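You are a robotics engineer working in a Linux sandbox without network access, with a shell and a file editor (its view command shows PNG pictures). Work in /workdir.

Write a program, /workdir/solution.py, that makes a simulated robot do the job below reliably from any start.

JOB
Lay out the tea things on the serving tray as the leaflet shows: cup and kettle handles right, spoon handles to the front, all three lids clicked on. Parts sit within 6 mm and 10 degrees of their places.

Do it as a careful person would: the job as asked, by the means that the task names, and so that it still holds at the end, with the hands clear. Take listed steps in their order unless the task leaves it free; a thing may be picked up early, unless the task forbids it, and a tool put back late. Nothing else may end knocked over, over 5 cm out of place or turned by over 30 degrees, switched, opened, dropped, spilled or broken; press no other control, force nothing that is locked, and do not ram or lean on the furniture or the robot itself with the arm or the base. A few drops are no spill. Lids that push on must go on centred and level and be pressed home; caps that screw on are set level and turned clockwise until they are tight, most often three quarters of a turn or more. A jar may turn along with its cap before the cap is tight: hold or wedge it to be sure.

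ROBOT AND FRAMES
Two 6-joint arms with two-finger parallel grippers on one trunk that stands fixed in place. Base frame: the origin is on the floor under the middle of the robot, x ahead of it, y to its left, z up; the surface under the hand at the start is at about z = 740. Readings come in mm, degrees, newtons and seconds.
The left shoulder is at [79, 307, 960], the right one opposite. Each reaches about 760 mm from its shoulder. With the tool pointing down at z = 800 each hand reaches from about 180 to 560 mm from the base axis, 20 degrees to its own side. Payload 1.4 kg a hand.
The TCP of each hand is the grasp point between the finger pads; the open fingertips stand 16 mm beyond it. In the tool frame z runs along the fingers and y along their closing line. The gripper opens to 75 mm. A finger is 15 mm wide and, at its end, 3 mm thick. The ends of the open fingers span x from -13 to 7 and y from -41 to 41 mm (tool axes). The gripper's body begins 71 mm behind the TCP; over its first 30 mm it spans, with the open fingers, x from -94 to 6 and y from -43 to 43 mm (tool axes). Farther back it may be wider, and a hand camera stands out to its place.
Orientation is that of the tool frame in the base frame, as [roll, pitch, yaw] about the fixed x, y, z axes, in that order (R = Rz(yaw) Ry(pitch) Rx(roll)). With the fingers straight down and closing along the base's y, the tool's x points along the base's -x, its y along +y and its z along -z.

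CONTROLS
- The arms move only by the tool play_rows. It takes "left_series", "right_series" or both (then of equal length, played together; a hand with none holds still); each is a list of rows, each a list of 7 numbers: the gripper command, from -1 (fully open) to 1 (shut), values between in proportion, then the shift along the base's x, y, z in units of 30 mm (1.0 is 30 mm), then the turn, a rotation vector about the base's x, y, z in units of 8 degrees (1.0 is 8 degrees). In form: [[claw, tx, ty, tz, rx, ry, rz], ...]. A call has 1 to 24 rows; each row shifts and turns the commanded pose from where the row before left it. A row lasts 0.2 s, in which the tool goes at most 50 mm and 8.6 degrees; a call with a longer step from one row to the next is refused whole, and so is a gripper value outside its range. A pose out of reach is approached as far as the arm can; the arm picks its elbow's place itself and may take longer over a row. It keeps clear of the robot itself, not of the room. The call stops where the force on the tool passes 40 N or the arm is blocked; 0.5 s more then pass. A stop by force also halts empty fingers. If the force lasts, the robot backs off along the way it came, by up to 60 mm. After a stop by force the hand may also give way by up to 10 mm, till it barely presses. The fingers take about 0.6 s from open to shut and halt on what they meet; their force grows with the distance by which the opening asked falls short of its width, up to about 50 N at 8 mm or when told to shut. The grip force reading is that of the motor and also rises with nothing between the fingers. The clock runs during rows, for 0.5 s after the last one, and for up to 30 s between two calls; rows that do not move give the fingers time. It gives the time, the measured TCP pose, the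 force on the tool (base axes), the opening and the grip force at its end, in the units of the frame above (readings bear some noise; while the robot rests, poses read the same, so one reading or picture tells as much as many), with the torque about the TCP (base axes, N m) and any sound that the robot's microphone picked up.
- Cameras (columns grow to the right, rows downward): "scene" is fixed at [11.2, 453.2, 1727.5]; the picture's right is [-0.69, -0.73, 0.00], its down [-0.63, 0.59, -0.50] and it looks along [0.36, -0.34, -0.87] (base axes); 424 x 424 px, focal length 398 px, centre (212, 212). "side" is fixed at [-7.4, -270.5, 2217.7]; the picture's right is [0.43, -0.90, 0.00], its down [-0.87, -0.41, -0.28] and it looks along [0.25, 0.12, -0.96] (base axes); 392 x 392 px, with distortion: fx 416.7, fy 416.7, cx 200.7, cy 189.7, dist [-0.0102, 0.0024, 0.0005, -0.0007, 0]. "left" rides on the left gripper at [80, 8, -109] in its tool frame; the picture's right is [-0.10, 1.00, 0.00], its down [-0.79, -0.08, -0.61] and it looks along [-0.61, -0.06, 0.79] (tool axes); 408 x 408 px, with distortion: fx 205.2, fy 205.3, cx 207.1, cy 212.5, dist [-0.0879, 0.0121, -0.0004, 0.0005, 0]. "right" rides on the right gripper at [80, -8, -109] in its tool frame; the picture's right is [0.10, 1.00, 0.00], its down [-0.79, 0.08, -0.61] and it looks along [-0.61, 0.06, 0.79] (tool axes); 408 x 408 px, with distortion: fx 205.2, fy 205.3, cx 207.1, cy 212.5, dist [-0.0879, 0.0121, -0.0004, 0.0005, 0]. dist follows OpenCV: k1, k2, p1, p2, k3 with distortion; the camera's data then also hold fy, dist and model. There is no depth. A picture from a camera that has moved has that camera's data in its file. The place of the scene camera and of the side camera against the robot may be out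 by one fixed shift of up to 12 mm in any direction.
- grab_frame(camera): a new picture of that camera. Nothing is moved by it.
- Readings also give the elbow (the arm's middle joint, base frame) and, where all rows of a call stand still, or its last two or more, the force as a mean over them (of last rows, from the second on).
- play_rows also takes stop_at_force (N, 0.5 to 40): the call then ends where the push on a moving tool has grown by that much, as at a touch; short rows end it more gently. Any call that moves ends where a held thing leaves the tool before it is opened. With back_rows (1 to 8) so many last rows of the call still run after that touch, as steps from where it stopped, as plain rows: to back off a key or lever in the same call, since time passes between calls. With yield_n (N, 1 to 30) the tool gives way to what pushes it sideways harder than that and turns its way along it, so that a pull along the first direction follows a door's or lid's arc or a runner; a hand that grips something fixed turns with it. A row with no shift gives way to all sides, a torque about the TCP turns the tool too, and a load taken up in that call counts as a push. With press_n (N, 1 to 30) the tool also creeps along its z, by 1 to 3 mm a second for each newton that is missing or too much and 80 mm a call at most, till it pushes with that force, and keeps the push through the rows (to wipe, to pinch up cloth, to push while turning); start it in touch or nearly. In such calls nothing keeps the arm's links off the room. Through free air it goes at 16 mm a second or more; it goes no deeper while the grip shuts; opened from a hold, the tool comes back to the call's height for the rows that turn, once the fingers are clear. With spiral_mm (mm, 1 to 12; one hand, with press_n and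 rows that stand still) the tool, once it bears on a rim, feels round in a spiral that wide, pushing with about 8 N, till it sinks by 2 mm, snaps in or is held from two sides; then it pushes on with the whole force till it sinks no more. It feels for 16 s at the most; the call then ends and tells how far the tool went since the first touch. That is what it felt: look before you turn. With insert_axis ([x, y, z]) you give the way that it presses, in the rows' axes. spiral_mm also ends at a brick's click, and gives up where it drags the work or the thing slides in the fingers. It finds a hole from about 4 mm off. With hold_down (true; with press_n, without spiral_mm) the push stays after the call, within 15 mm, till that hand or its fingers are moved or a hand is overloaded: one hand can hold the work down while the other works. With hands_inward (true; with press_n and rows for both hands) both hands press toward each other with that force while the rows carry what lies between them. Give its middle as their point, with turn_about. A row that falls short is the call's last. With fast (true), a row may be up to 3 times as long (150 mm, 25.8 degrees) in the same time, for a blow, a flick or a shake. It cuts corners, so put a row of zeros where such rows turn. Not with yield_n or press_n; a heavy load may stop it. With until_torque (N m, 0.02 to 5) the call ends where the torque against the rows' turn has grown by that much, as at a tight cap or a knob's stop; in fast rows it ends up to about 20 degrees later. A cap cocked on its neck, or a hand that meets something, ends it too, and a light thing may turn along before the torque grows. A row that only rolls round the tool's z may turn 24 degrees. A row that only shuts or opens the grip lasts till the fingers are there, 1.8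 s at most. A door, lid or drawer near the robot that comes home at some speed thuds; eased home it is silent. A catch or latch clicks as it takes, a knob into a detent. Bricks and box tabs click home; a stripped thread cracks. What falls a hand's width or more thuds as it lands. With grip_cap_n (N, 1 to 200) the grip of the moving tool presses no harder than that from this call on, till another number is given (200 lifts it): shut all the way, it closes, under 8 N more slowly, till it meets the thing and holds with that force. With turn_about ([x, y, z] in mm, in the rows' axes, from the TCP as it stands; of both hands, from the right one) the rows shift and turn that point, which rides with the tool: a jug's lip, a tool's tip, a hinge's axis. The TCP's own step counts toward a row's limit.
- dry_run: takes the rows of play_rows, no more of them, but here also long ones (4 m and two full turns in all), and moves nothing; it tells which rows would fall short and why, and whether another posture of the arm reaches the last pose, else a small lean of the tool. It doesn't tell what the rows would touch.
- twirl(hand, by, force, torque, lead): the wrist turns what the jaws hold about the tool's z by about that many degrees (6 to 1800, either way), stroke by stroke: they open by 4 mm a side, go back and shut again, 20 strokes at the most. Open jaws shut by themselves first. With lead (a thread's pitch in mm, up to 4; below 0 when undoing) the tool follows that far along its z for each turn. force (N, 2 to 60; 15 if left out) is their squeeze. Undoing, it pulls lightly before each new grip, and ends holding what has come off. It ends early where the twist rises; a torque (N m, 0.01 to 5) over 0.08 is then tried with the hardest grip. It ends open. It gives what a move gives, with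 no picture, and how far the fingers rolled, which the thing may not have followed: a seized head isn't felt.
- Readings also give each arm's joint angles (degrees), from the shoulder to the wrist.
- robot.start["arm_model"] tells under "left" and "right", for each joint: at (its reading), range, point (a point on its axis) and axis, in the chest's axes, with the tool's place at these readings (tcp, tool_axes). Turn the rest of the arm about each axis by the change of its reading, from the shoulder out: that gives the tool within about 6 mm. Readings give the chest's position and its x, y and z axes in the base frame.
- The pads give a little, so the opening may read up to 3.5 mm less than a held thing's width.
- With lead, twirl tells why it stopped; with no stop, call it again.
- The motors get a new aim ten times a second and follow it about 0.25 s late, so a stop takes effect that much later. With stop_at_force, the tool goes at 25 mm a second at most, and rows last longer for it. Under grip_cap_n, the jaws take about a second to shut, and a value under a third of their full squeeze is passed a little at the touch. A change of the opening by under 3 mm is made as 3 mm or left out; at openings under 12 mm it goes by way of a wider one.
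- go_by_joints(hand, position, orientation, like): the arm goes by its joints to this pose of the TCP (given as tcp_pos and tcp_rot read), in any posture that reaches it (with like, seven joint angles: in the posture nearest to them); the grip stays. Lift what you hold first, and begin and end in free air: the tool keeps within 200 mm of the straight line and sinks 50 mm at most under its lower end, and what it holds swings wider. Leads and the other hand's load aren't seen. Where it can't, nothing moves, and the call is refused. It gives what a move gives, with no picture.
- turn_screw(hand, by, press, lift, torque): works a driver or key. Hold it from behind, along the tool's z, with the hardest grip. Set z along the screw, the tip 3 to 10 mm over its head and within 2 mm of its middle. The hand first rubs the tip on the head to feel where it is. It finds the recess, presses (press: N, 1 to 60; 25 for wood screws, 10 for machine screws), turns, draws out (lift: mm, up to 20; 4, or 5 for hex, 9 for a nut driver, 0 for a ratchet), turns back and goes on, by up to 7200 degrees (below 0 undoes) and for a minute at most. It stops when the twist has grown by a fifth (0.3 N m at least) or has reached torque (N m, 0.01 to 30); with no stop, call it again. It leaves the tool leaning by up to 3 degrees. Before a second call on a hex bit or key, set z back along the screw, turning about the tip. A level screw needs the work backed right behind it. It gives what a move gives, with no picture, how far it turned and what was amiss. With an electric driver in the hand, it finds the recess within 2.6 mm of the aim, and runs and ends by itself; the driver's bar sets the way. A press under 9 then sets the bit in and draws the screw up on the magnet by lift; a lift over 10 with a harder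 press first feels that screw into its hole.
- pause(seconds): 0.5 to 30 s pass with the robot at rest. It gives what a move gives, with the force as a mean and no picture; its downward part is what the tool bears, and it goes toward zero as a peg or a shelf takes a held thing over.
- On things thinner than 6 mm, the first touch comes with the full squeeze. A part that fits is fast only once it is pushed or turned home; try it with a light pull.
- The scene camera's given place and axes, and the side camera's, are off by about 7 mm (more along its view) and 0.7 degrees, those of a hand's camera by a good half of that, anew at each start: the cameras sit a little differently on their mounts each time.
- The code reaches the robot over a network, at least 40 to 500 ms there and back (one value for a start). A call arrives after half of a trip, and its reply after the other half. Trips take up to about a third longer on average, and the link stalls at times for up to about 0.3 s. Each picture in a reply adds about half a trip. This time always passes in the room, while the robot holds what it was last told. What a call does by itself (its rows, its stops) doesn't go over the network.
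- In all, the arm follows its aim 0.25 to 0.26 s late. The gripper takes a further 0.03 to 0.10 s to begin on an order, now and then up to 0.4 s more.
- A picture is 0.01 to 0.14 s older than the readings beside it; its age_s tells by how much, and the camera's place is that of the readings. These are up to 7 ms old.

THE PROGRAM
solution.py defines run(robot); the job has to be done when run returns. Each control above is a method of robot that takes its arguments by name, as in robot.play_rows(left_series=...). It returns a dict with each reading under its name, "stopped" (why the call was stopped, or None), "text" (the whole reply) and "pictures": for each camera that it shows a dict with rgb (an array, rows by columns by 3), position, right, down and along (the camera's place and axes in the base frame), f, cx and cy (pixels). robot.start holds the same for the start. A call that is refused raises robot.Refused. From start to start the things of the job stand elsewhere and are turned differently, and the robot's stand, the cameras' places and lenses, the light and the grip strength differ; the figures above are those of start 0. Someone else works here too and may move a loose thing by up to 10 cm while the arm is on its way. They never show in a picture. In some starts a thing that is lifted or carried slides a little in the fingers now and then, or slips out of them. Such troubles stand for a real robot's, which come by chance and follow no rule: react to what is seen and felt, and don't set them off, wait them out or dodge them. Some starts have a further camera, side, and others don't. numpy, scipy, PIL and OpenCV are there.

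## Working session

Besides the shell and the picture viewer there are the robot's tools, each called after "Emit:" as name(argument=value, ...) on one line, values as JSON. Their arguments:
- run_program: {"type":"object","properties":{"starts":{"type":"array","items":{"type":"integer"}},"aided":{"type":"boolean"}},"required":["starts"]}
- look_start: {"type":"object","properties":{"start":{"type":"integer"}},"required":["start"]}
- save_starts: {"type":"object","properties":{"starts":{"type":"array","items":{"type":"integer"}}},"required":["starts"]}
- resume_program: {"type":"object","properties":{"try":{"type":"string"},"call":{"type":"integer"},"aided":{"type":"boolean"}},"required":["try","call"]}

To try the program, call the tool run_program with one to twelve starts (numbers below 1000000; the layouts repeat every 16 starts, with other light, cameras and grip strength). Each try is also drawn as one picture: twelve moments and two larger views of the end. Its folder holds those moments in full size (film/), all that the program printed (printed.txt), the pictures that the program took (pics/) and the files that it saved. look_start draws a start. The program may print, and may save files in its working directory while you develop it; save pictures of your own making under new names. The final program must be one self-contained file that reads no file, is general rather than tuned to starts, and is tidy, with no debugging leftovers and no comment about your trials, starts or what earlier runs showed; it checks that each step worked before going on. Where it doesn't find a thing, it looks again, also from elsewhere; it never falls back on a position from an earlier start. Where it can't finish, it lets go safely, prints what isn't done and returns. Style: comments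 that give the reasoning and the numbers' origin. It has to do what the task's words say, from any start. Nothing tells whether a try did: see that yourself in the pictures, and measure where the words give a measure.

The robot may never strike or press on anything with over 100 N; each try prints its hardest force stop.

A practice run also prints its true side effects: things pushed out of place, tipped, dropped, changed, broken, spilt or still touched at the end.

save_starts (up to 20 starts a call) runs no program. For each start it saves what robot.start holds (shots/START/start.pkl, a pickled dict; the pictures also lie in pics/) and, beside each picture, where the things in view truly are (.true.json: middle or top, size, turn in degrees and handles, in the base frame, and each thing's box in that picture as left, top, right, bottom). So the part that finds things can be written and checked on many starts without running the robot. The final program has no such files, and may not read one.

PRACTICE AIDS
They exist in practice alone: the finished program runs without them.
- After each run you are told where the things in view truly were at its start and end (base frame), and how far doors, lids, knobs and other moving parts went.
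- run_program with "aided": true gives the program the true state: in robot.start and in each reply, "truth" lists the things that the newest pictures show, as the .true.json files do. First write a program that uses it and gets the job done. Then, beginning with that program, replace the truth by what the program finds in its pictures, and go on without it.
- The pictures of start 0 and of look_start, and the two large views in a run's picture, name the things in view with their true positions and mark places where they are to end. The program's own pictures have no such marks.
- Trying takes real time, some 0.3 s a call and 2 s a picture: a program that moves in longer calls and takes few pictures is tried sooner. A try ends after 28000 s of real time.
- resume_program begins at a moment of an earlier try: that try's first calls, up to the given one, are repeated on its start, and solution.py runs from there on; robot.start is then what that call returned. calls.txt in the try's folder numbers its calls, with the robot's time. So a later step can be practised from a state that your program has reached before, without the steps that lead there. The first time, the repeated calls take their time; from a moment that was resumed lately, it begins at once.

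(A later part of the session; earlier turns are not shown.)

```bash
cd /workdir && sed -n 295,562p src/p8_job.py
```

```text
            return table + kind.costs[:, None] / 2

        def as_skew(table):
            # A skew grasp ends like the plain one that it is listed after.
            return table[:, np.maximum.accumulate(np.arange(len(plain)) * plain)]

        start = costs(thing.pose, kind.opens, kind.openings, np.ones_like(plain))
        start = np.where(kind.skew[:, None], start + kind.costs[:, None] / 2, start)
        aims = [shift(z=kind.drop) @ self.goal(place)] if place else []
        ends = [as_skew(costs(pose, kind.shuts, kind.loose, plain) + pushes_askew(kind.shuts, place))
                for pose in aims]
        # A lid may need a rest in any case, should it swing in the jaws.
        if not place or place in LIDS or (start.min(2) + ends[0].min(2))[:, plain].min() > 6:
            rests = [pose for pose in self.stagings(kind, terrain) if place or pose[2, 3] == TABLE]
            aims += rests
            ends += [as_skew(costs(pose, kind.opens, kind.openings, plain)) for pose in rests]
        onward = np.zeros(len(aims))
        if place:
            least = np.array([table.min(2).ravel() for table in ends])
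            hops = np.array([(row + least).min(1) for row in least]) + 3
            onward[1:] = hops[1:, 0]
            onward = np.minimum(onward, (hops + onward).min(1))
        # Close to its board, the robot refuses some moves that seem to have room.
        onward += [(k >= bool(place)) * max(BOARD_FRONT + 130 - pose[0, 3], 0) / 30 for k, pose in enumerate(aims)]
        total = np.array([start.min(2) + table.min(2) + rest for table, rest in zip(ends, onward)])
        if not np.isfinite(total).any():
            return np.inf, None
        _, hand, grasp = np.unravel_index(total.argmin(), total.shape)
        return total.min(), Move(arms[hand], thing, grasp, start[hand, grasp].argmin(), place,
                                 list(zip(aims, onward)))

    def destination(self, move):
        """The aim, turned as suits the arm, for the thing as it is now held; and if it is the place.

        A saucer always comes down leaning. Anything else that has slid too far for the hand to set
        it level is put down so as well, on the way, and taken anew."""
        place = move.place
        if place:
            move.aims[0] = shift(z=move.kind.drop) @ self.goal(place), move.aims[0][1]
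        poses = np.array([pose for pose, _ in move.aims])[:, None] @ move.kind.turns
        gaps = np.full(len(poses), move.opening)
        gaps[:bool(place)] = loosened(move.width)
        hands = poses[:, :, None] @ [move.shut, inv(move.held)]
        cost = rate(move.arm, self.terrain(move.thing), hands, gaps[:, None, None], move.kind.entry, lack=6.0)
        cost[0] += pushes_askew(hands[0], place)
        cost += np.array([onward for _, onward in move.aims])[:, None, None]
        lean = tilt_of(move.shut @ move.held)
        if move.kind.entry:
            cost[..., 1] = np.inf
        else:
            cost[..., 0] += 1 + lean
            if place and lean > 4:
                cost[0, :, 0] = np.inf
        if not np.isfinite(cost.min()):
            raise Blocked("there is no room for the hand")
        k, spin, move.level = np.unravel_index(cost.argmin(), cost.shape)
        return poses[k, spin], bool(place) and k == 0

    # -- keeping track

    def others(self, *without):
        return [self.board] + [thing.body for thing in self.things if thing not in without]

    def on_tray(self):
        return [self.tray] + [thing for thing in self.things if thing.place]

    def square_up(self, view, near, *without):
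        """Correct the view's pose so that the tray and what is on it show where they are known to be.

        Gives what is left of the arm's errors in this posture, close to the pose near."""
        scene = [thing for thing in self.on_tray() if thing not in without
                 and (thing is self.tray or norm(thing.pose[:2, 3] - near[:2, 3]) < 130)]

        def tried(spread, reach, step, turns):
            return fit([thing.body for thing in scene], [view], self.others(*scene), spread,
                       shift(*near[:3, 3]), window((reach, step), (reach, step), None, None, None, turns))

        pose, score, count = tried(DRIFT, 4.5, 1.5, None)
        if count > 60 and score < 0.4:
            # A good fit finds 0.35 to 0.6 of the edges. The tray may have been pushed.
            pushed, better, _ = tried(DRIFT * (6, 6, 1, 1, 1, 7), 26, 2, (4, 1))
            if better > max(score + 0.08, 0.3):
                push = stood(*pushed[:2, 3], TABLE, yaw_of(pushed)) @ inv(self.tray.pose)
                for thing in self.on_tray():
                    thing.pose = push @ thing.pose
                pose, score = pushed, better
        drift = pose @ inv(self.tray.pose) if score > 0.2 and count > 20 else np.eye(4)
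        view.pose, view.tcp = inv(drift) @ view.pose, inv(drift) @ view.tcp
        return drift

    def spot(self, thing, views, spread, reach=6.0, leans=(), needed=SEEN):
        """The thing's pose as the views show it, near where it should be; None if it isn't there.

        With leans it may be propped on an edge: they are tried all round, unless it fits well as it is."""
        kind, others = thing.kind, self.others(thing)

        def tried(pose, reach):
            return fit([(kind.shape, pose)], views, others, spread, window=around(kind, reach, 3 * bool(leans)))

        pose, score, _ = tried(thing.pose, reach)
        if leans and score < 0.55:
            tips = [about(kind.shape.middle, turn(2, way) @ turn(1, lean) @ turn(2, -way))
                    for lean in leans for way in range(0, 360, 60)]
            propped, better, _ = best_fit(tried(thing.pose @ shift(z=3) @ tip, 12) for tip in tips)
            if better > 1.15 * score + 0.01:
                pose, score = propped, better
        return pose if score * (1 + likeness(kind.shape, pose, views, others)) / 2 > needed else None

    def second_view(self, arm, thing, first):
        """One view can't tell higher from farther off: this one is from 35 degrees aside, if it can be."""
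        middle = apply(thing.pose, (0, 0, thing.kind.level))
        poses, q, steep = viewpoints(arm, self.terrain(), middle, (190, 240, 300))
        sights = (poses @ arm.mount())[:, :3, 3] - middle
        apart = np.degrees(np.arccos(unit(sights) @ unit(first.eye - middle)))
        hidden = self.terrain(thing).clearance(middle + unit(sights)[:, None] * np.arange(50, 190, 15)[:, None]) < 20
        merit = apart.clip(0, 35) / 35 + 1.5 * steep - hidden.mean(1) - norm(sights) / 400 - norm(q - arm.q) / 500
        for choice in np.argsort(-merit)[:3]:
            with suppress(Blocked):
                self.travel(arm, poses[choice], self.terrain())
                break
        return arm.look()

    def inspect(self, arm, thing, closely):
        """See how a thing stands that has been set down, be it askew on an edge."""
        views = [arm.look()]
        if closely:
            views.append(self.second_view(arm, thing, views[0]))
        for view in views:
            self.square_up(view, thing.pose, thing)
        pose = self.spot(thing, views, SET_DOWN, 12, (10,)) if closely else self.spot(thing, views, STANDING, 12)
        if pose is None:
            self.look_for(thing)
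        else:
            thing.pose = pose

    def confirm(self, thing):
        """Whether two close views bear out a thing that has been glimpsed; they tell its pose better."""
        arm = self.arms["left" if thing.pose[1, 3] > 60 else "right"]
        views = self.look_round(arm, [thing.middle[:2]], (200, 250, 320, 400))
        views += [self.second_view(arm, thing, view) for view in views]
        pose = self.spot(thing, views, FALLEN, 6, (10, 22), 1.4 * SEEN) if views else None
        thing.pose = thing.pose if pose is None else pose
        return pose is not None

    def look_for(self, thing, *hints):
        """Find a thing that isn't where it was: near there or at the poses hints, and then farther off."""
        thing.place, views, was, last = None, [], thing.pose, thing.middle
        for radius, count in ((70, 3), (170, 5), (300, 7)):
            for angle in np.arange(count) * 2 * np.pi / count:
                target = last[:2] + radius * np.array([np.cos(angle), np.sin(angle)])
                views += self.look_round(self.arms["left" if target[1] > 60 else "right"], [target],
                                         (280, 340, 400, 460))
            taken = [t for t in self.things if t.kind.name not in ("basket", "tray") and t is not thing]
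            found = find(thing.kind, views, last[:2], (radius + 70,) * 2, self.ground,
                         self.others(thing), taken, [was, *hints])
            for score, glimpse in found[:2]:
                thing.pose = glimpse.pose
                if score > 2.5 * SEEN or score > 0.7 * SEEN and self.confirm(thing):
                    return
                thing.pose = was
        self.things.remove(thing)

    def in_hand(self, move, view, spread):
        """Find how the thing lies in the jaws: as expected, unless a slide explains the view better.
        Gives whether it has slid far.

        The axes are the level line in the pads, the closing line and the third, about upright."""
        across = view.tcp[:3, 1]
        level = unit(np.cross(across, (0, 0, 1)))
        frame = view.tcp @ shift(-3, 0, 8)
        frame[:3, :3] = np.c_[level, across, np.cross(level, across)]
        expected, others = view.tcp @ move.held, self.others(move.thing)

        def tried(pose, spread, reach):
            twists = window(*zip(reach, (1.5, 1.5, 1.5, 3, 3, 3)))
            return fit([(move.kind.shape, pose)], [view], others, spread, frame, twists[twists[:, 2] < 2])

        # A saucer droops from its rim; other things swing about the closing line. Nothing slides up.
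        swings = turn(0, (-24, -12, 0, 12, 24)) if move.kind.entry else turn(1, (-14, 0, 14))
        steady, score, count = tried(expected, spread, 2 * spread)
        slid, better, _ = best_fit(tried(frame @ swing @ inv(frame) @ expected, SLID, (12, 1.5, 9, 6, 6, 3))
                                   for swing in swings)
        move.thing.pose = slid if better - 1.1 * score > max(0.04, 6 / max(count, 1)) else steady
        move.held = inv(view.tcp) @ move.thing.pose
        return norm(between(expected, move.thing.pose)) > 5

    def amiss(self, thing, place):
        """How far the thing is from sitting in the place; up to 1 is good enough."""
        seats = self.seats(place)
        if place in LIDS + PACKS:
            # A pack that lies in its tub, or a lid that has snapped on, can't be placed any better.
            seats, slack = seats[1:], 2
        else:
            slack = 1
        return max(max(norm(off[:3, 3] * (1, 1, 0.7)) / NEAR, tilt_of(off) / SQUARE,
                       abs(wrap(yaw_of(off), thing.kind.period or 1)) / SQUARE)
                   for off in [inv(seat) @ thing.pose for seat in seats]) / slack

    # -- handling

    def reach_for(self, arm, pose, rise, point, entry=0.0):
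        """Go down to the pose, settling on the way where nothing is touched yet: rise above it.

        The point of the tool is what has to go in exactly."""
        before = shift(z=rise) @ backed(pose, entry)
        arm.follow(line(arm, arm.pose, shift(z=7) @ before), speed=20, rest=1)
        arm.follow(line(arm, shift(z=7) @ before, before), speed=7, rest=1)
        arm.settle(before, 0.9, point)
        return line(arm, before, pose, 6)

    def back_off(self, move, height=HOVER):
        """Go up from a grasp, the way the fingers came if they are empty, and out from the board.

        Where the robot is in its own way, the fingers go less far back, and farther out."""
        arm, holding = move.arm, move.held is not None
        for back, out in ((1, 0), (0.6, 0), (0.3, 8), (0, 20)):
            start = arm.pose
            corners = [start, shift(z=8) @ start if holding else backed(start, back * move.kind.entry)]
            end = hover(arm, self.terrain(move.thing), shift(out) @ corners[1], height - 8 * holding,
                        arm.gap, move.carried)
            out = end[0, 3] - corners[1][0, 3]
            corners += [shift(out, 0, out / 3 if holding else min(2 * out, height)) @ corners[1], end]
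            way = np.vstack([line(arm, a, b, 7) for a, b in zip(corners, corners[1:])])
            with suppress(InOwnWay):
                return arm.follow(way[:np.argmin(np.r_[leeway(way) > 0, False])], speed=14, rest=3)
        raise InOwnWay

    def take(self, move):
        """Look at the thing, grip it and lift it. Gives False if it needs another grasp after all."""
        arm, thing, kind = move.arm, move.thing, move.kind
        arm.snapped = arm.aim_known = False      # no error of the command outlasts a carry
        terrain = self.terrain()
        self.travel(arm, hover(arm, terrain, backed(move.target, kind.entry), HOVER, move.opening),
                    terrain, move.opening)
        pose = self.spot(thing, [arm.look()], STANDING)
        if pose is None:
            raise Blocked("it isn't there")
        thing.pose, thing.place = pose, None
        grasp = pose @ move.open
        if leeway(arm.solve(grasp)) < 2.5:
            return False
        tips = apply(grasp, hand_solids(move.opening)[0][0])[:, 2].min()
        rise = 1 if kind.entry else pose[2, 3] + kind.shape.high[2] + 3 - tips
        arm.follow(self.reach_for(arm, grasp, rise, (0, 0, 12), kind.entry), speed=7, rest=1, touch=True)
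        arm.settle(grasp, 1.6, height=0.8, tries=4, touch=True)
        before = arm.pose
        if before[2, 3] - grasp[2, 3] > np.clip(rise / 2, 4.5, 8):
            raise Blocked("the fingers have come down on something")
        arm.grip(0, 6, grip_cap_n=kind.squeeze)
        if not move.gripped():
            raise Blocked("the jaws missed it")
        spread = TAKEN
        if kind.entry:
            move.held = hanging(inv(pose) @ before)
        else:
            # The jaws have centred the thing, have turned it some way into line with them, and shoved it.
            middle, skew = apply(move.shut, (-3, 0, 8)), wrap(yaw_of(move.open) - yaw_of(move.shut))
            held = inv(arm.pose) @ pose
            move.held = (shift(y=-apply(held, middle)[1]) @ held @ about(middle, turn(2, 0.7 * skew))
                         @ shift(*shoved(move.width, skew) * unit(move.shut[:3, 2] * (1, 1, 0))))
            spread = TAKEN + abs(skew) * np.array([0.12, 0, 0, 0, 0, 0.25])
        move.origin = pose @ move.open @ inv(move.shut)
        arm.load = kind.weight
        self.back_off(move)
        if not move.gripped():
            raise Blocked("it slipped out")
        if self.in_hand(move, arm.look(), spread) and not kind.entry:
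            # It has swung in this grasp, and might do so again in any like it.
```

```bash
cd /workdir && cat t90.py; cat x_sk.py; cat mkdev.py; cat dev.py | head -150
```

```text
from lib import *
r='046_start1009';tray=stood(314,40,TABLE,-94);job,view=clean_run(r,tray)
for p in ('stand','tea','sugar','kettle','sugar pack'):
    t=Thing(job.kinds[PLAN[p][0]],job.goal(p));t.place=p;job.things.append(t)
V={c:view(c,48 if c==248 else 75) for c in (248,250,253,255,261,263,268,271)};print([between(np.eye(4),job.square_up(v,job.goal('tea'),job.at('tea')))[:3].round() for v in V.values()])
tub=job.at('tea');tub.pose=job.spot(tub,[V[c] for c in (250,261,263)],STANDING);print('tub',between(np.eye(4),inv(job.goal('tea'))@tub.pose).round(1))
G=job.goal('tea pack');pack=Thing(job.kinds['tea pack'],G);kind=pack.kind;O=job.others()
for cs in ((248,250),(263,268),(250,261,263,268)):
    vs=[V[c] for c in cs];print(cs)
    for lean in (0,10,22,33):
      for name,z,ways in (('old',3,range(0,360,60)),('new',.6*kind.foot*np.sin(np.radians(lean)),range(0,360,45))):
        t0=time.time();P,s,_=best_fit(fit([(kind.shape,G@shift(z=z)@about(kind.shape.middle,turn(2,w)@turn(1,lean)@turn(2,-w)))],vs,O,SET_DOWN,window=around(kind,12,3)) for w in (ways if lean else [0]))
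        print('  ',lean,name,round(s,2),round(likeness(kind.shape,P,vs,O),2),between(np.eye(4),inv(G@shift(z=16.5))@P@shift(z=16.5)).round(0),f'{time.time()-t0:.1f}s')

def true_stand():
    for t in SPY.last or []:
        if 'napkin stand' in t['name']: return stood(*t['centre'][:2],TABLE,t['yaw'])
TRIALS=[(sk,d,lat,low,cap) for rep in range(2) for sk,d,lat,low in ((50,-9,10.7,30),(50,-9,0,30),(50,0,0,26),(50,-9,-5,22),(35,-11,8,30),(50,-16,0,26)) for cap in (25,4)]
def run(robot):
    job=dev_job(robot)
    try:
        if not RESUME:
            job.calibrate();job.survey()
            for place in ('tea','sugar','sugar pack','tea pack','sugar lid','tea lid'): job.lay(place)
            job.checkpoint('x')
        QUIET[0]=True
        arm=job.arms['right'];st=next(t for t in job.things if t.kind.name=='stand');home=np.array([590.,-470.]);radial=np.degrees(np.arctan2(*(home-BASE['right'][:2])[::-1]))
        for sk,d,lat,low,cap in TRIALS:
            try:
                rel=wrap(yaw_of(st.pose)-radial,180);sg=-1 if rel>0 else 1;h=radial+rel+sg*sk
                T=tool(h,60);pad,tips=apply(T,(-3,0,8)),apply(T,[(5.5,0,16),(-11.5,0,16)])
                T[:3,3]=-pad[0],-pad[1],low-tips[:,2].min()
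                off=apply(turn(2,h),(d,sg*lat,0))
                ter=job.terrain();G=shift(*st.pose[:2,3],TABLE)@shift(*off)@T
                job.travel(arm,shift(z=45)@G,ter,75)
                P=job.spot(st,[arm.look()],STANDING,12);A=true_stand()
                if P is None: job.look_for(st);continue
                st.pose=P;G=shift(*st.pose[:2,3],TABLE)@shift(*off)@T
                arm.follow(job.reach_for(arm,G,59-low,(0,0,12)),speed=7,rest=1,touch=True);arm.settle(G,1.6,height=.8,tries=4,touch=True)
                hi=arm.pose[2,3]-G[2,3]
                arm.grip(0,6,grip_cap_n=cap);g1=arm.gap
                if cap<25: arm.grip(0,4,grip_cap_n=25)
                arm.look();B=true_stand();D=apply(turn(2,-h),B[:3,3]-A[:3,3])
                print(f'sk {sg*sk} d {d} lat {lat} low {low} cap {cap}: high {hi:.0f} gap {g1:.0f}/{arm.gap:.0f} fwd {D[0]:.0f} side {sg*D[1]:.0f} left {-sg*wrap(yaw_of(B)-h,180):.0f}')
                st.pose=shift(*P[:2,3]-A[:2,3])@B
                if 28<arm.gap<45:
                    back=shift(*home)@turn(2,radial+sg*25-h)@shift(*-st.pose[:2,3]);cur=arm.pose
                    arm.follow(line(arm,cur,shift(z=8)@cur,6),line(arm,shift(z=8)@cur,shift(z=8)@back@cur,6),line(arm,shift(z=8)@back@cur,back@cur,6),speed=14,touch=True);st.pose=back@st.pose
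                arm.grip(65);arm.follow(line(arm,arm.pose,shift(z=45)@arm.pose,7),speed=14)
            except Blocked as e: print('blocked',e)
    except Exception: print(traceback.format_exc()[-900:])
"""mkdev.py [run:place] [places=a,b] [extra.py]"""
import sys,glob,pickle,base64,zlib,ast
s=''.join(open(f).read() for f in sorted(glob.glob('/workdir/src/p[1-8]_*.py')));d=open('/workdir/dev.py').read()
for a in sys.argv[1:]:
    if a.startswith('places='): d=d.replace('PLACES=None','PLACES='+repr(a[7:].split(',')))
    elif a.endswith('.py'): d+=open(a).read()
    else:
        r,p=a.split(':');b=pickle.load(open(f'/workdir/runs/{r}/check.pkl','rb'))[p]
        d=d.replace('RESUME=None','RESUME='+repr(base64.b64encode(zlib.compress(b))));print('resume',r,'call',pickle.loads(b)['n'])
ast.parse(s+d);open('/workdir/solution.py','w').write(s+d)

# ======================= development wrapper =======================
import pickle,time,base64,traceback,zlib
RESUME=None
PLACES=None
SEENTXT=set()
class Spy:
    def __init__(s,robot,n=0): s.r=robot;s.n=n;s.start=robot.start;s.Refused=robot.Refused;s.t=0;s.truth={};s.last=None
    def __getattr__(s,name):
        f=getattr(s.r,name)
        def g(**k):
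            s.n+=1;r=f(**k);s.t=r.get('t',s.t)
            for t in r.get('truth') or []: s.truth.setdefault(t['name'],{});s.last=r['truth']
            snd=r.get("heard")
            for l in r['text'].split('\n'):
                key=''.join(c for c in l if c.isalpha())[:40]
                if key not in SEENTXT and not l.startswith(('left_','right_','truth',' ','{','[')): SEENTXT.add(key);L('   TEXT',l[:300])
            if r.get('stopped') or snd: L(f'   !! {snd} {(r.get("stopped") or "").split("hand): ")[-1][:60]}',*[l[-40:] for l in r['text'].split('\n') if 'first touch' in l])
            return r
        return g
_log=open('log.txt','w');SPY=None;VIEWS=[]
def L(*a): print(f'[{SPY.n} {SPY.t:.0f}s]',*a,file=_log,flush=True)
def R(v,d=1): return np.round(np.asarray(v,float),d).tolist()
def describe(G):
    z=G[:3,2];return f"tilt {np.degrees(np.arccos(-z[2]))*(1 if G[2,0]<=0 else -1):.0f} at {np.round(G[:3,3]).astype(int).tolist()}"
_look=Arm.look
def look(arm):
    v=_look(arm);v.i=len(VIEWS)
    VIEWS.append(dict(tag='run',h=arm.hand,rgb=v.rgb.astype(np.uint8),pose=v.pose,tcp=v.tcp,state=v.state,gap=v.gap,n=SPY.n,truth=SPY.last,fits=[],pic=dict(f=v.focal[0],fy=v.focal[1],cx=v.centre[0]+.5,cy=v.centre[1]+.5,dist=v.dist)));return v
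Arm.look=look
_fit=fit;QUIET=[True];SC=[]
nm=lambda sh:next(k for k,v in JOB.kinds.items() if v.shape is sh)
def fit(bodies,views,others,spread,frame=None,window=None):
    r=_fit(bodies,views,others,spread,frame,window)
    SC.append(r[1])
    if not QUIET[0]:
        F=bodies[0][1] if frame is None else frame
        d=between(np.eye(4),inv(F)@r[0]@inv(bodies[0][1])@F)
        L(f'   fit v{[v.i for v in views]} {nm(bodies[0][0])} d={R(d)} s={r[1]:.2f} n={r[2]:.0f}')
        for v in views: VIEWS[v.i]['fits'].append(dict(bodies=[(nm(a),b) for a,b in bodies],others=[(nm(a),b) for a,b in others],spread=spread,frame=frame,pose=r[0],score=r[1]))
    return r
_find=find
def find(kind,*a):
    q=QUIET[0];QUIET[0]=True;r=_find(kind,*a);QUIET[0]=q
    if not q: L('   find',kind.name,[(round(s,2),R(t.pose[:2,3],0)) for s,t in r[:3]])
    return r
_settle=Arm.settle
def settle(arm,T,*a,**k):
    n=SPY.n;b=between(arm.pose,T);r=_settle(arm,T,*a,**k);L(f'   settle {R(b[:3])} -> {R(between(arm.pose,T))} in {SPY.n-n}');return r
Arm.settle=settle
_grip=Arm.grip
def grip(arm,o,*a,**k):
    b=arm.pose;_grip(arm,o,*a,**k);L(f'   grip {o:.0f} gap {arm.gap:.1f} F {arm.reply[arm.hand+"_grip_force"]:.0f} moved {R(between(b,arm.pose)[:3])}')
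Arm.grip=grip
TN={'kettle':'kettle','glass':'glass','napkin pack':'napkin pack','coaster':'coaster','stand':'napkin stand','saucer':'saucer','cup':'cup','spoon':'spoon','tea tub':'tea tub','sugar tub':'sugar tub','tea pack':'bag pack','sugar pack':'sachet','tray':'tray','sweet':'toffee'}
def truly(job,place):
    T=getattr(SPY,'last',None);name=PLAN[place][0]
    if not T or name not in TN: return ''
    for t in T:
        if 'tray' in t['name']: job._tt=stood(*t['centre'][:2],TABLE,t['yaw'])
    if not hasattr(job,'_tt'): return ''
    p=place
    while PLAN[p][1]!='tray': p=PLAN[p][1]
    G=job._tt@shift(*{**RINGS,**FRAMES}[p][:2]);o=[]
    for t in T:
        if TN[name] in t['name']:
            P=stood(*t['centre'][:2],t['foot_top_z'][0],t['yaw'])@shift({'kettle':-22.5,'cup':-13.3}.get(name,0));D=inv(G)@P
            o.append((norm(D[:2,3]),f"TRUE {R(D[:2,3])} yaw {wrap(yaw_of(D),job.kinds[name].period or 1):.1f} z {R(np.array(t['foot_top_z'])-TABLE)} tilt {t.get('tilt',0)}"))
    return min(o)[1] if o else ''
FR=[]
_follow=Arm.follow
def follow(arm,*legs,**k):
    q0=arm.q
    try: _follow(arm,*legs,**k)
    finally:
        if len(legs[-1]): FR.append(dict(h=arm.hand,q0=q0,to=np.array(legs[-1][-1]),q=arm.q,aim=arm.aim,way=arm.way,load=arm.load,speed=k.get('speed',45),touch=k.get('touch',False),n=SPY.n))
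    if not arm.aim_known: L('   !! resync',R(arm.aim-arm.q),arm.reply['text'][:300].replace('\n','|'))
    if k.get('touch'): L(f'   reached, left {R(between(forward(arm.hand,arm.q),forward(arm.hand,legs[-1][-1])))} F {R(arm.force,0)}')
Arm.follow=follow
_press=Arm.press
def press(arm,*a):
    b=arm.pose;n=SPY.n;r=_press(arm,*a);L(f'   press {r} in {SPY.n-n-1} moved {R(between(b,arm.pose)[:3])}');return r
Arm.press=press
LASTB=['']
def _binit(s,m='own way'): Exception.__init__(s,m);LASTB[0]=m[:60];L('   blocked:',m[:90])
Blocked.__init__=_binit
class Dev(Job):
    def take(s,move):
        thing=move.thing;L(f'  take {thing.kind.name} at {R(thing.pose[:3,3],0)} {move.arm.hand} {describe(thing.pose@move.open)} open {move.opening:.0f} skew {abs(move.open-move.shut).max()>0}');return Job.take(s,move)
    def put(s,move,*a):
        r=Job.put(s,move,*a)
        if r: G=s.goal(move.place);L(f'   stands {R(between(np.eye(4),inv(G)@move.thing.pose@min(move.kind.turns,key=lambda T:abs(wrap(yaw_of(inv(G)@move.thing.pose@T))))))}')
        return r
    def destination(s,move):
        aim,f=Job.destination(s,move);L(f'  put {"FINAL" if f else "stage"} {R(aim[:3,3],0)} {describe(move.touch_down(aim))} level {move.level}');return aim,f
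    def lower(s,move,*a):
        r=Job.lower(s,move,*a);L(f'   high {r[1]:.1f}');return r
    def in_hand(s,move,view,spread):
        h=move.held;q=QUIET[0];QUIET[0]=True;SC.clear();r=Job.in_hand(s,move,view,spread);QUIET[0]=q
        W=view.tcp;c=apply(W,(-3,0,8));d=between(W@h@inv(W@h)@shift(*c),W@move.held@inv(W@h)@shift(*c))
        VIEWS[view.i]['fits'].append(dict(bodies=[(move.kind.name,W@h)],others=[(nm(a),b) for a,b in s.others(move.thing)],spread=spread,frame=None,pose=W@move.held,score=SC[0],held=h))
        L(f'   in_hand v{view.i} d={R(d)} s={SC[0]:.2f}/{max(SC[1:]):.2f} gap {move.arm.gap:.1f} lean {tilt_of(W@move.held):.0f}');return r
    def recover(s,move):
        L('  RECOVER',LASTB[0],'gap',move.arm.gap);return Job.recover(s,move)
    def look_for(s,thing,*a):
        L('  LOOK FOR',thing.kind.name);return Job.look_for(s,thing,*a)
    def lay(s,place):
        s.checkpoint(place);L(f'{place.upper()} cpu {time.process_time():.0f}')
        try: return Job.lay(s,place)
        except Lost as e: L('FAILED',place,e);raise
        finally: L(f' = {place}',truly(s,place))
    def press_home(s,lid):
        L('  POKE');r=Job.press_home(s,lid);L('  poked',r);return r
    def confirm(s,t):
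        r=Job.confirm(s,t);L('  confirm',R(t.pose[:3,3],0),r);return r
    def review(s):
        s.checkpoint('review'+str(sum(t.place is not None for t in s.things)));L('REVIEW');Job.review(s);L(' = review')
    def check(s,thing):
        L('  CHECK',thing.place);Job.check(s,thing);L('  checked',thing.place)
    def survey(s):
        L('SURVEY');QUIET[0]=True;Job.survey(s);QUIET[0]=False;L('survey',len(s.things))
    def checkpoint(s,tag):
        st=dict(n=SPY.n,things=[(t.kind.name,t.pose,t.place) for t in s.things],out=s.out and s.out.hand,
            arms={h:{k:({a:b for a,b in v.items() if a not in('pictures','text','truth')} if k=='reply' else v) for k,v in vars(a).items() if k not in('robot','frictions')}|dict(fr=[vars(f) for f in a.frictions]) for h,a in s.arms.items()})
        CHECK.setdefault(tag,pickle.dumps(st));pickle.dump(CHECK,open('check.pkl','wb'))
CHECK={}
def dev_job(robot):
    global SPY,JOB
    SPY=Spy(robot)
    if RESUME:
        st=pickle.loads(zlib.decompress(base64.b64decode(RESUME)));SPY.n=st['n']
        SPY.start={**st['arms']['left']['reply'],**st['arms']['right']['reply']}
    JOB=job=Dev(SPY)
    for t in robot.start.get('truth') or []:
        if 'tray' in t['name']: job._tt=stood(*t['centre'][:2],TABLE,t['yaw'])
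    if RESUME:
        job.things=[]
        for a,P,pl in st['things']: job.things.append(Thing(job.kinds[a],P));job.things[-1].place=pl
        job.tray=job.things[0];job.surveyed=True;job.out=job.arms.get(st['out']);QUIET[0]=False
        for h in HANDS:
            for f,v in zip(job.arms[h].frictions,st["arms"][h].pop("fr")): vars(f).update(dict(doubts=0*v["misses"]+.1)|v)
            vars(job.arms[h]).update(st['arms'][h])
    return job
def dev_end(job):
    pickle.dump(dict(log=VIEWS,fr=FR,errors={h:job.arms[h].errors for h in HANDS},tray=job.tray.pose),open('log.pkl','wb'))
    print('cpu',round(time.process_time()))
def run(robot):
    job=dev_job(robot)
    try:
        if not RESUME: job.calibrate();job.survey()
```

```bash
cd /workdir && cat src/p5_parts.py; sed -n 280,296p src/p8_job.py
```

```text
# ----------------------------------------------------------------------------------------------
# The things. Sizes and colours were measured in close-ups. Each frame has its origin under the
# thing's middle (under the axis of a cup or kettle), with x toward a handle.
# ----------------------------------------------------------------------------------------------

WHITE, GLAZE, GREY, STEEL, BLACK = (200,) * 3, (230,) * 3, (120,) * 3, (140,) * 3, (45,) * 3
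PINK, GREEN, YELLOW = (205, 150, 170), (55, 120, 70), (195, 180, 45)
BLUE, PURPLE, CORK = (70, 100, 170), (160, 110, 200), (175, 130, 80)
BROWN, GOLD = (105, 68, 60), (165, 135, 75)


def rib(ring):
    """One of the tray's raised outlines; ring(d) gives its corners, d mm outside its middle line."""
    return loft([np.c_[ring(d), np.full(len(ring(d)), z)] for d, z in
                 ((2.4, 5), (2.4, 7), (1.4, RIB_TOP), (-1.4, RIB_TOP), (-2.4, 7), (-2.4, 5))], GOLD)


def tray_shape():
    corners = np.array([(1, 1), (-1, 1), (-1, -1), (1, -1)])
    return Shape(slab(220, 154, 19, BROWN, (-4, 0), (0, 16), (-1, 18), (-4, 18), (-10, TRAY_FLOOR)),
                 *[rib(lambda d: circle(28) * (r + d) + (x, y)) for x, y, r in RINGS.values()],
                 *[rib(lambda d: corners * (a + d, b + d) + (x, y)) for x, y, a, b in FRAMES.values()],
                 step=7)


def leaflet_shape():
    """An A3 sheet that leans back by 30 degrees, with its eight pictures of the tray."""
    sheet, print_ = turn(0, 60), np.array([(44, 17), (-38, 28), (-48, -17), (34, -29)])
    middles = [(x, 191) for x in (-147, -47, 53, 153)] + [(-147, 61), (-47, 61), (53, 76)]
    return Shape(slab(210, 148.5, 0, GLAZE, (0, -2), (0, 0), place=sheet @ shift(0, 148.5)),
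                 *[profiled(lambda d: print_ + m, ((140, 115, 105), (0, 0), (0, 0.3)), sheet)
                   for m in middles],
                 slab(43.5, 30.5, 0, BROWN, (0, 0), (0, 0.3), place=sheet @ shift(148.5, 71.5)),
                 box(WHITE, (-210, 210), (150, 300), (0, 250)), step=9)


def tub_shape(label):
    return Shape(slab(25.8, 40, 8, PINK, (-0.8, 0), (0, 40), (-2.8, 40), (170, 115, 135), (-3.4, 2.5)),
                 *[box(label, (x - 0.3, x + 0.3), (-24.6, 24.6), (12.3, 25.8)) for x in (-25.5, 25.5)],
                 *[box(label, (-14.8, 14.8), (y - 0.3, y + 0.3), (12.3, 25.8)) for y in (-39.7, 39.7)])


def pack_shape(colour):
    return Shape(box(colour, (-19.7, 19.7), (-32, 32), (0, 33)),
                 box(GLAZE, (-7.1, 7.1), (-32.3, 32.3), (0, 33.3)))


def lid_shape(label):
    return Shape(box(PINK, (-29.5, 29.5), (-43.2, 43.2), (0, 11)),
                 box(label, (-14.7, 14.7), (-25.5, 25.5), (10.8, 11.2)))


def stand_shape():
    oval = shift(z=26) @ turn(0, 90) @ np.diag([36, 30, 1, 1])
    return Shape(lathe(BLACK, (42, 0), (42, 6.6)),
                 *[lathe(BLACK, (1, y - 1), (1, y + 1), place=oval, sides=20) for y in (-15, 15)])


def kettle_shape():
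    return Shape(lathe(BLACK, (58, 0), (59, 7), STEEL, (60, 12), (58, 36), (40.8, 122), BLACK,
                       (40.8, 132), WHITE, (37.2, 132), (35, 35, 35), (54, 36), (54, 8)),
                 tube(BLACK, 8.8, (45, 117), (74, 119), (97, 101), (102, 76), (97, 49), (78, 35), (64, 35)),
                 loft([[(-40, 0, 115)] * 3, [(-40, 12, 122), (-40, -12, 122), (-46, 0, 98)],
                       [(-66, 0, 124)] * 3], STEEL), step=4.5)


def cup_shape():
    return Shape(lathe(GLAZE, (24.5, 0), (27.5, 3), (29.8, 51), BLUE, (29.9, 55.6), GLAZE,
                       (30, 62.3), (27.6, 62.3), WHITE, (26, 10), (90, 90, 90)),
                 tube(GLAZE, 3.7, (28, 52), (40, 54), (47, 49), (51.5, 39), (46, 27), (38, 21), (26, 20)))


def glass_shape():
    """All that shows of the glass for sure is its dark rim."""
    return Shape(loft([np.c_[circle(28) * r, np.full(28, z)] for r, z in
                       ((27.4, 91), (30, 91), (30, 92), (27.4, 92), (27.4, 91), (30, 91))], BLACK))


def sweet_shape():
    corners = np.array([(0, 1, 1), (0, -1, 1), (0, -1, -1), (0, 1, -1)])
    wing = [corners * (0, y, z) + (x, 0, 7) for x, y, z in
            ((10, 0, 0), (10, 4, 2), (19.6, 8.5, 1), (19.6, 0, 0))]
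    return Shape(slab(11.2, 8.1, 4, PURPLE, (-3, 0), (0, 3), (0, 11.5), (-3, 14.5)),
                 *[loft(apply(turn(2, a), wing), PURPLE) for a in (0, 180)], step=2.5)


def spoon_shape():
    return Shape(slab(6, 31.7, 0, BLACK, (-1, 0), (0, 2), (0, 9.3), (-1.5, 11), place=shift(0, -26.8)),
                 box(STEEL, (-2.5, 2.5), (5, 25), (4, 6)),
                 lathe(STEEL, (0.6, 0), (1, 5), (0.6, 7), sides=16,
                       place=shift(0, 41.7) @ np.diag([12, 17, 1, 1])))


# -- ways to take hold

SAUCER_RIM = 58.0, 14.0     # radius and height of its lower edge
TILTS = (-35, -20, 0, 15, 28, 38, 46, 52, 57, 60, 62.5)     # positive with the camera below
FINE_TILTS = TILTS + (22, 33, 42)      # for what lies in the narrow strip behind the tray


def shoved(width, skew):
    """How far jaws that shut skew degrees out of line push a thing away (fitted to pictures)."""
    return width * skew ** 2 / 3500


def pinches(width, spots, headings, tilts=TILTS, skews=(), spare=22):
    """Grasps with the fingers upright on two sides: (open pose, shut pose, width, opening, cost).

    A spot is (x, y, height of the fingertips, cost); the jaws open by spare more than the width. A skew
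    grasp comes down turned away from the thing's sides, and turns the thing into line as it shuts."""
    grasps = []
    for (x, y, low, cost), heading, tilt in itertools.product(spots, headings, tilts):
        T = tool(heading, tilt)
        pad, tips = apply(T, (-3, 0, 8)), apply(T, [(5.5, 0, 16), (-11.5, 0, 16)])
        T[:3, 3] = x - pad[0], y - pad[1], low - tips[:, 2].min()
        cost += (tilt / (38 if tilt > 0 else 25)) ** 2
        grasps.append((T, T, width, min(width + spare, OPEN), cost))
        for skew in skews if tilt > 25 else ():
            # Taken near its end, a thing that is pushed far would squirt out.
            risk = np.hypot(x, y) * max(shoved(width, skew) - 5, 0) / 20
            for sign in (-1, 1):
                grasps.append((stood(x, y, 0, sign * skew) @ shift(-x, -y) @ T, T, width,
                               min(width + spare + skew, OPEN), cost + 2 + skew / 8 + risk))
    return grasps


def pokes():
    """Poses in which the shut fingertips bear on the origin from above, and their costs."""
    headings, tilts = np.array(list(itertools.product(range(0, 360, 20), (-15, 0, 15, 28, 40)))).T
    edge = np.select([tilts > 0, tilts < 0], [5.5, -11.5], -3)
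    return tool(headings, tilts, 0 * tilts) @ np.array([shift(-x, 0, -16) for x in edge]), (tilts / 20) ** 2


def rim_pinches():
    """The saucer is wider than the jaws: one finger slides under its rim, the other lies on it."""
    grasps = []
    for tilt, roll, slant in itertools.product((62, 56, 50, 44, 38, 30), (90, -90), (0, -20, 20, -35, 35)):
        T = tool(0, tilt, roll)
        up, down = T[:3, 1] * np.sign(T[2, 1]), T[:3, 2].copy()
        T = T @ turn(1, slant)
        # The lower pad comes up against the rim's edge as the fingertip is about to meet the ground.
        depth = min((13.2 - 3 * up[2]) / -down[2], 18) - 8.5 * abs(np.sin(np.radians(slant)))
        T[:3, 3] = (-SAUCER_RIM[0], 0, SAUCER_RIM[1]) + 20 / 2 * up + depth * down - apply(T, (-3, 0, 16))
        grasps.append((T, T, 3.5, 20, ((62 - tilt) / 10) ** 2 + abs(slant) / 15))
    return grasps


def pad_normal(T):
    """The closing line of a hand that lies on its side, pointing upward."""
    return T[..., :3, 1] * np.sign(T[..., 2:3, 1])


def backed(T, entry):
    """Where fingers that slide in under a rim start from: back up a slope half as steep as the pads."""
    T = T.copy()
    T[..., :3, 3] += entry * unit((0, 0, 1) - pad_normal(T))
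    return T


def kettle_pinches():
    """On its rim, between handle and spout, with the pads leaning inward as its wall does."""
    lean = about((38.7, 0, 129), turn(1, -7))
    return [(turn(2, a) @ lean @ T, turn(2, a) @ lean @ T, *rest)
            for a in (*range(-135, -44, 15), *range(45, 136, 15))
            for T, _, *rest in pinches(5, [(38.7, 0, 117, 0)], (-90, 90), (0, 15, 28, 38), spare=23)]


def hanging(grasp):
    """A pinched saucer in the tool frame: it turns until its wall (22 degrees steep) lies flat
    between the pads, so it hangs with its far side low."""
    out = unit(apply(grasp, (-3, 0, 0)) * (1, 1, 0))
    wall = np.r_[-np.sin(np.radians(22)) * out[:2], np.cos(np.radians(22))]
    pads, point = pad_normal(grasp), 57 * out + (0, 0, 15)
    held = inv(grasp) @ about(point, nudge([0, 0, 0, *np.degrees(np.arccos(wall @ pads))
                                            * unit(np.cross(wall, pads))]))
    return shift(y=-apply(held, point)[1]) @ held


def loosened(width):
    """The opening that lets a thing go."""
    return np.clip(width + 9, 20, OPEN)


class Kind:
    """period: the turn after which it is the same again (0 if round); level: the height of its
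    clearest outline; foot: the radius that it stands within; weight and squeeze in N."""

    def __init__(self, name, shape, period, level, foot=0, weight=0, squeeze=0, grasps=(), count=1):
        self.name, self.shape, self.period, self.level = name, shape, period, level
        self.foot, self.weight, self.squeeze, self.count = foot, weight, squeeze, count
        self.turns = turn(2, np.arange(0, 360, period or 15))
        self.skin = shape.surface(90 if name == "board" else 1.8).astype(np.float32)
        if shape.low[2] > 0 and grasps:
            self.skin = np.r_[self.skin, self.skin[::4] * (0.85, 0.85, 0)]      # the glass's unseen foot
        self.twin = None
        self.entry = 22.0 if name == "saucer" else 0.0      # how far the fingers slide in sideways
        # Tubs and narrow frames leave no room for fingers: the last millimetres are a drop.
        self.drop = {"tea pack": 19, "sugar pack": 19, "spoon": 3, "sweet": 3}.get(name, 0)
        if grasps:
            opens, shuts, self.widths, self.openings, self.costs = map(np.array, zip(*grasps))
            self.opens, self.shuts = self.turns @ opens[:, None], self.turns @ shuts[:, None]
            self.skew = abs(opens - shuts).max((1, 2)) > 0
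            self.loose = loosened(self.widths)
            self.bulk = shape.surface(9)
            self.bulk = np.r_[self.bulk, self.bulk[::2] * (1, 1, 0)]


def make_kinds():
    """All kinds by name. Grasps near a thing's middle cost least; the dear ones are for tight corners."""
    kinds = [
        Kind("tray", tray_shape(), 360, 18),
        Kind("board", Shape(box((60, 60, 65), (-150, BOARD_FRONT), (-BOARD_END, BOARD_END),
                                (796, BOARD_TOP)), step=12), 360, 0),
        Kind("leaflet", leaflet_shape(), 360, 0),
        Kind("basket", Shape(slab(156.5, 116.5, 26, GREY, (-10, 0), (0, 62.5), STEEL, (-3, 62.5), GREY,
                                  (-13, 4)), step=7), 180, 62),
        Kind("stand", stand_shape(), 180, 6, 42, 1.0, 25, pinches(
            32, [(0, 0, 26, 0), (-7, 0, 28, 0.7), (-14, 0, 30, 1.5), (-24, 0, 26, 3)], (0,),
            skews=(20, 30, 40, 50))),
        Kind("kettle", kettle_shape(), 360, 132, 60, 3.0, 50, kettle_pinches()),
        Kind("napkin pack", Shape(box(WHITE, (-50, 50), (-10.5, 10.5), (0, 66)),
                                  box(BLUE, (-12.8, 12.8), (-10.8, 10.8), (0, 66.3))),
             180, 66, 51, 0.3, 15, pinches(21, [(0, 0, 52, 0)], (0,), TILTS[:6])),
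        Kind("kettle lid", Shape(lathe(BLACK, (36, 0), (39, 4), (39, 11), WHITE, (35.2, 12), BLACK,
                                       (8.5, 15), (12, 26), (11.5, 31))),
             0, 12, 37, 0.4, 40, pinches(23, [(0, 0, 16.5, 0)], (0,), spare=28)),
        Kind("coaster", Shape(lathe(CORK, (34, 0), (34, 13), (29.8, 13), (29.8, 6))),
             0, 13, 34, 0.2, 15, pinches(68, [(0, 0, 6.5, 0)], (0,))),
        Kind("sweet", sweet_shape(), 180, 9, 22, 0.1, 6,
             pinches(16, [(0, 0, 5.5, 0)], (0,), FINE_TILTS, (20, 35))
             + pinches(27, [(0, 0, 2.5, 3)], (90,), FINE_TILTS, (20,), spare=36)),
        Kind("saucer", Shape(lathe(GLAZE, (33, 0), (34, 4), (58, 14), (58, 16.5), (52.8, 16.5), BLUE,
                                   (50, 15.4), GLAZE, (27.6, 7.5), (26, 5), sides=36)),
             0, 16, 34, 1.2, 45, rim_pinches(), count=2),
        Kind("spoon", spoon_shape(), 360, 9, 60, 0.2, 25, pinches(
            12, [(0, -12, 3.5, 0), (0, -30, 3.5, 1), (0, -48, 3.5, 2.5)], (-90, 90), FINE_TILTS, (20, 35),
            spare=18), count=2),
        Kind("glass", glass_shape(), 0, 92, 26, 1.2, 20, pinches(60, [(0, 0, 70, 0)], (0,))),
        Kind("cup", cup_shape(), 360, 62, 26, 1.2, 25, pinches(
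            60, [(0, 0, 40, 0)], (0, 20, 40, -20, -40, 180, 160, 140, 200, 220)), count=2)]
    for name, colour in (("tea", GREEN), ("sugar", YELLOW)):
        kinds += [
            Kind(name + " tub", tub_shape(colour), 180, 40, 45, 0.4, 20, pinches(
                52, [(0, 0, 21, 0), (0, -16, 24, 1.5), (0, -29, 29, 3), (0, -35, 31, 10)], (90,), skews=(12, 20))
                + pinches(3, [(0, y, 27, 4) for y in (-38.6, 38.6)] + [(-13, y, 29, 7) for y in (-38.6, 38.6)],
                          (0,), TILTS[2:10], skews=(20,), spare=18)),
            Kind(name + " pack", pack_shape(colour), 180, 33, 38, 0.3, 15, pinches(
                39.5, [(0, 0, 23, 0), (0, -14, 23, 1.5), (0, -24, 23, 3), (0, -32, 26, 9)], (90,), skews=(20, 35))
                + pinches(64, [(0, 0, 23, 1), (-11, 0, 23, 3), (-17, 0, 25, 6), (-22, 0, 26, 12)], (0,))),
            Kind(name + " lid", lid_shape(colour), 180, 11, 52, 0.2, 40, pinches(
                59, [(0, 0, 2, 0), (0, 10, 2, 1), (0, 20, 2, 2), (0, -25, 2, 4)], (90,), skews=(12,))
                + pinches(59, [(0, 0, 4.5, 12), (0, 20, 4.5, 14)], (90,), spare=6))]
    for tea, sugar in zip(kinds[-6:-3], kinds[-3:]):
        tea.twin, sugar.twin = sugar, tea
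    return {kind.name: kind for kind in kinds}


class Thing:
    """One thing in the room, and where it was last seen."""

    def __init__(self, kind, pose):
        self.kind, self.pose = kind, pose
        self.place = None        # the place of the leaflet's plan that it has been laid in

    @property
    def body(self):
        return self.kind.shape, self.pose

    @property
    def middle(self):
        return apply(self.pose, self.kind.shape.middle)

    def covers(self, points):
        """Which of the points lie over or under the thing."""
        local, shape = apply(inv(self.pose), points)[..., :2], self.kind.shape
        if self.kind.period in (0, 360) and abs(shape.low[0] - shape.low[1]) < 9:
            return norm(local) < -shape.low[1]
        return ((local > shape.low[:2]) & (local < shape.high[:2])).all(-1)
                k = room.argmax()
                poses.append(stood(*spots[k], ground[k], yaw))
                room[norm(spots - spots[k]) < (110 if kind.period else 60)] = 0
        return poses

    def choose(self, thing, place):
        """The first carry of the easiest way to the place: directly, or with rests for a new grasp.
        With no place, the thing is only to be set aside on the table."""
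        kind, terrain, arms = thing.kind, self.terrain(thing), list(self.arms.values())
        plain = ~kind.skew

        def costs(pose, grasps, gaps, some):
            table = np.full((2, *grasps.shape[:2]), np.inf)
            table[:, some] = [rate(arm, terrain, pose @ grasps[some], gaps[some, None], kind.entry)
                              for arm in arms]
            return table + kind.costs[:, None] / 2
```

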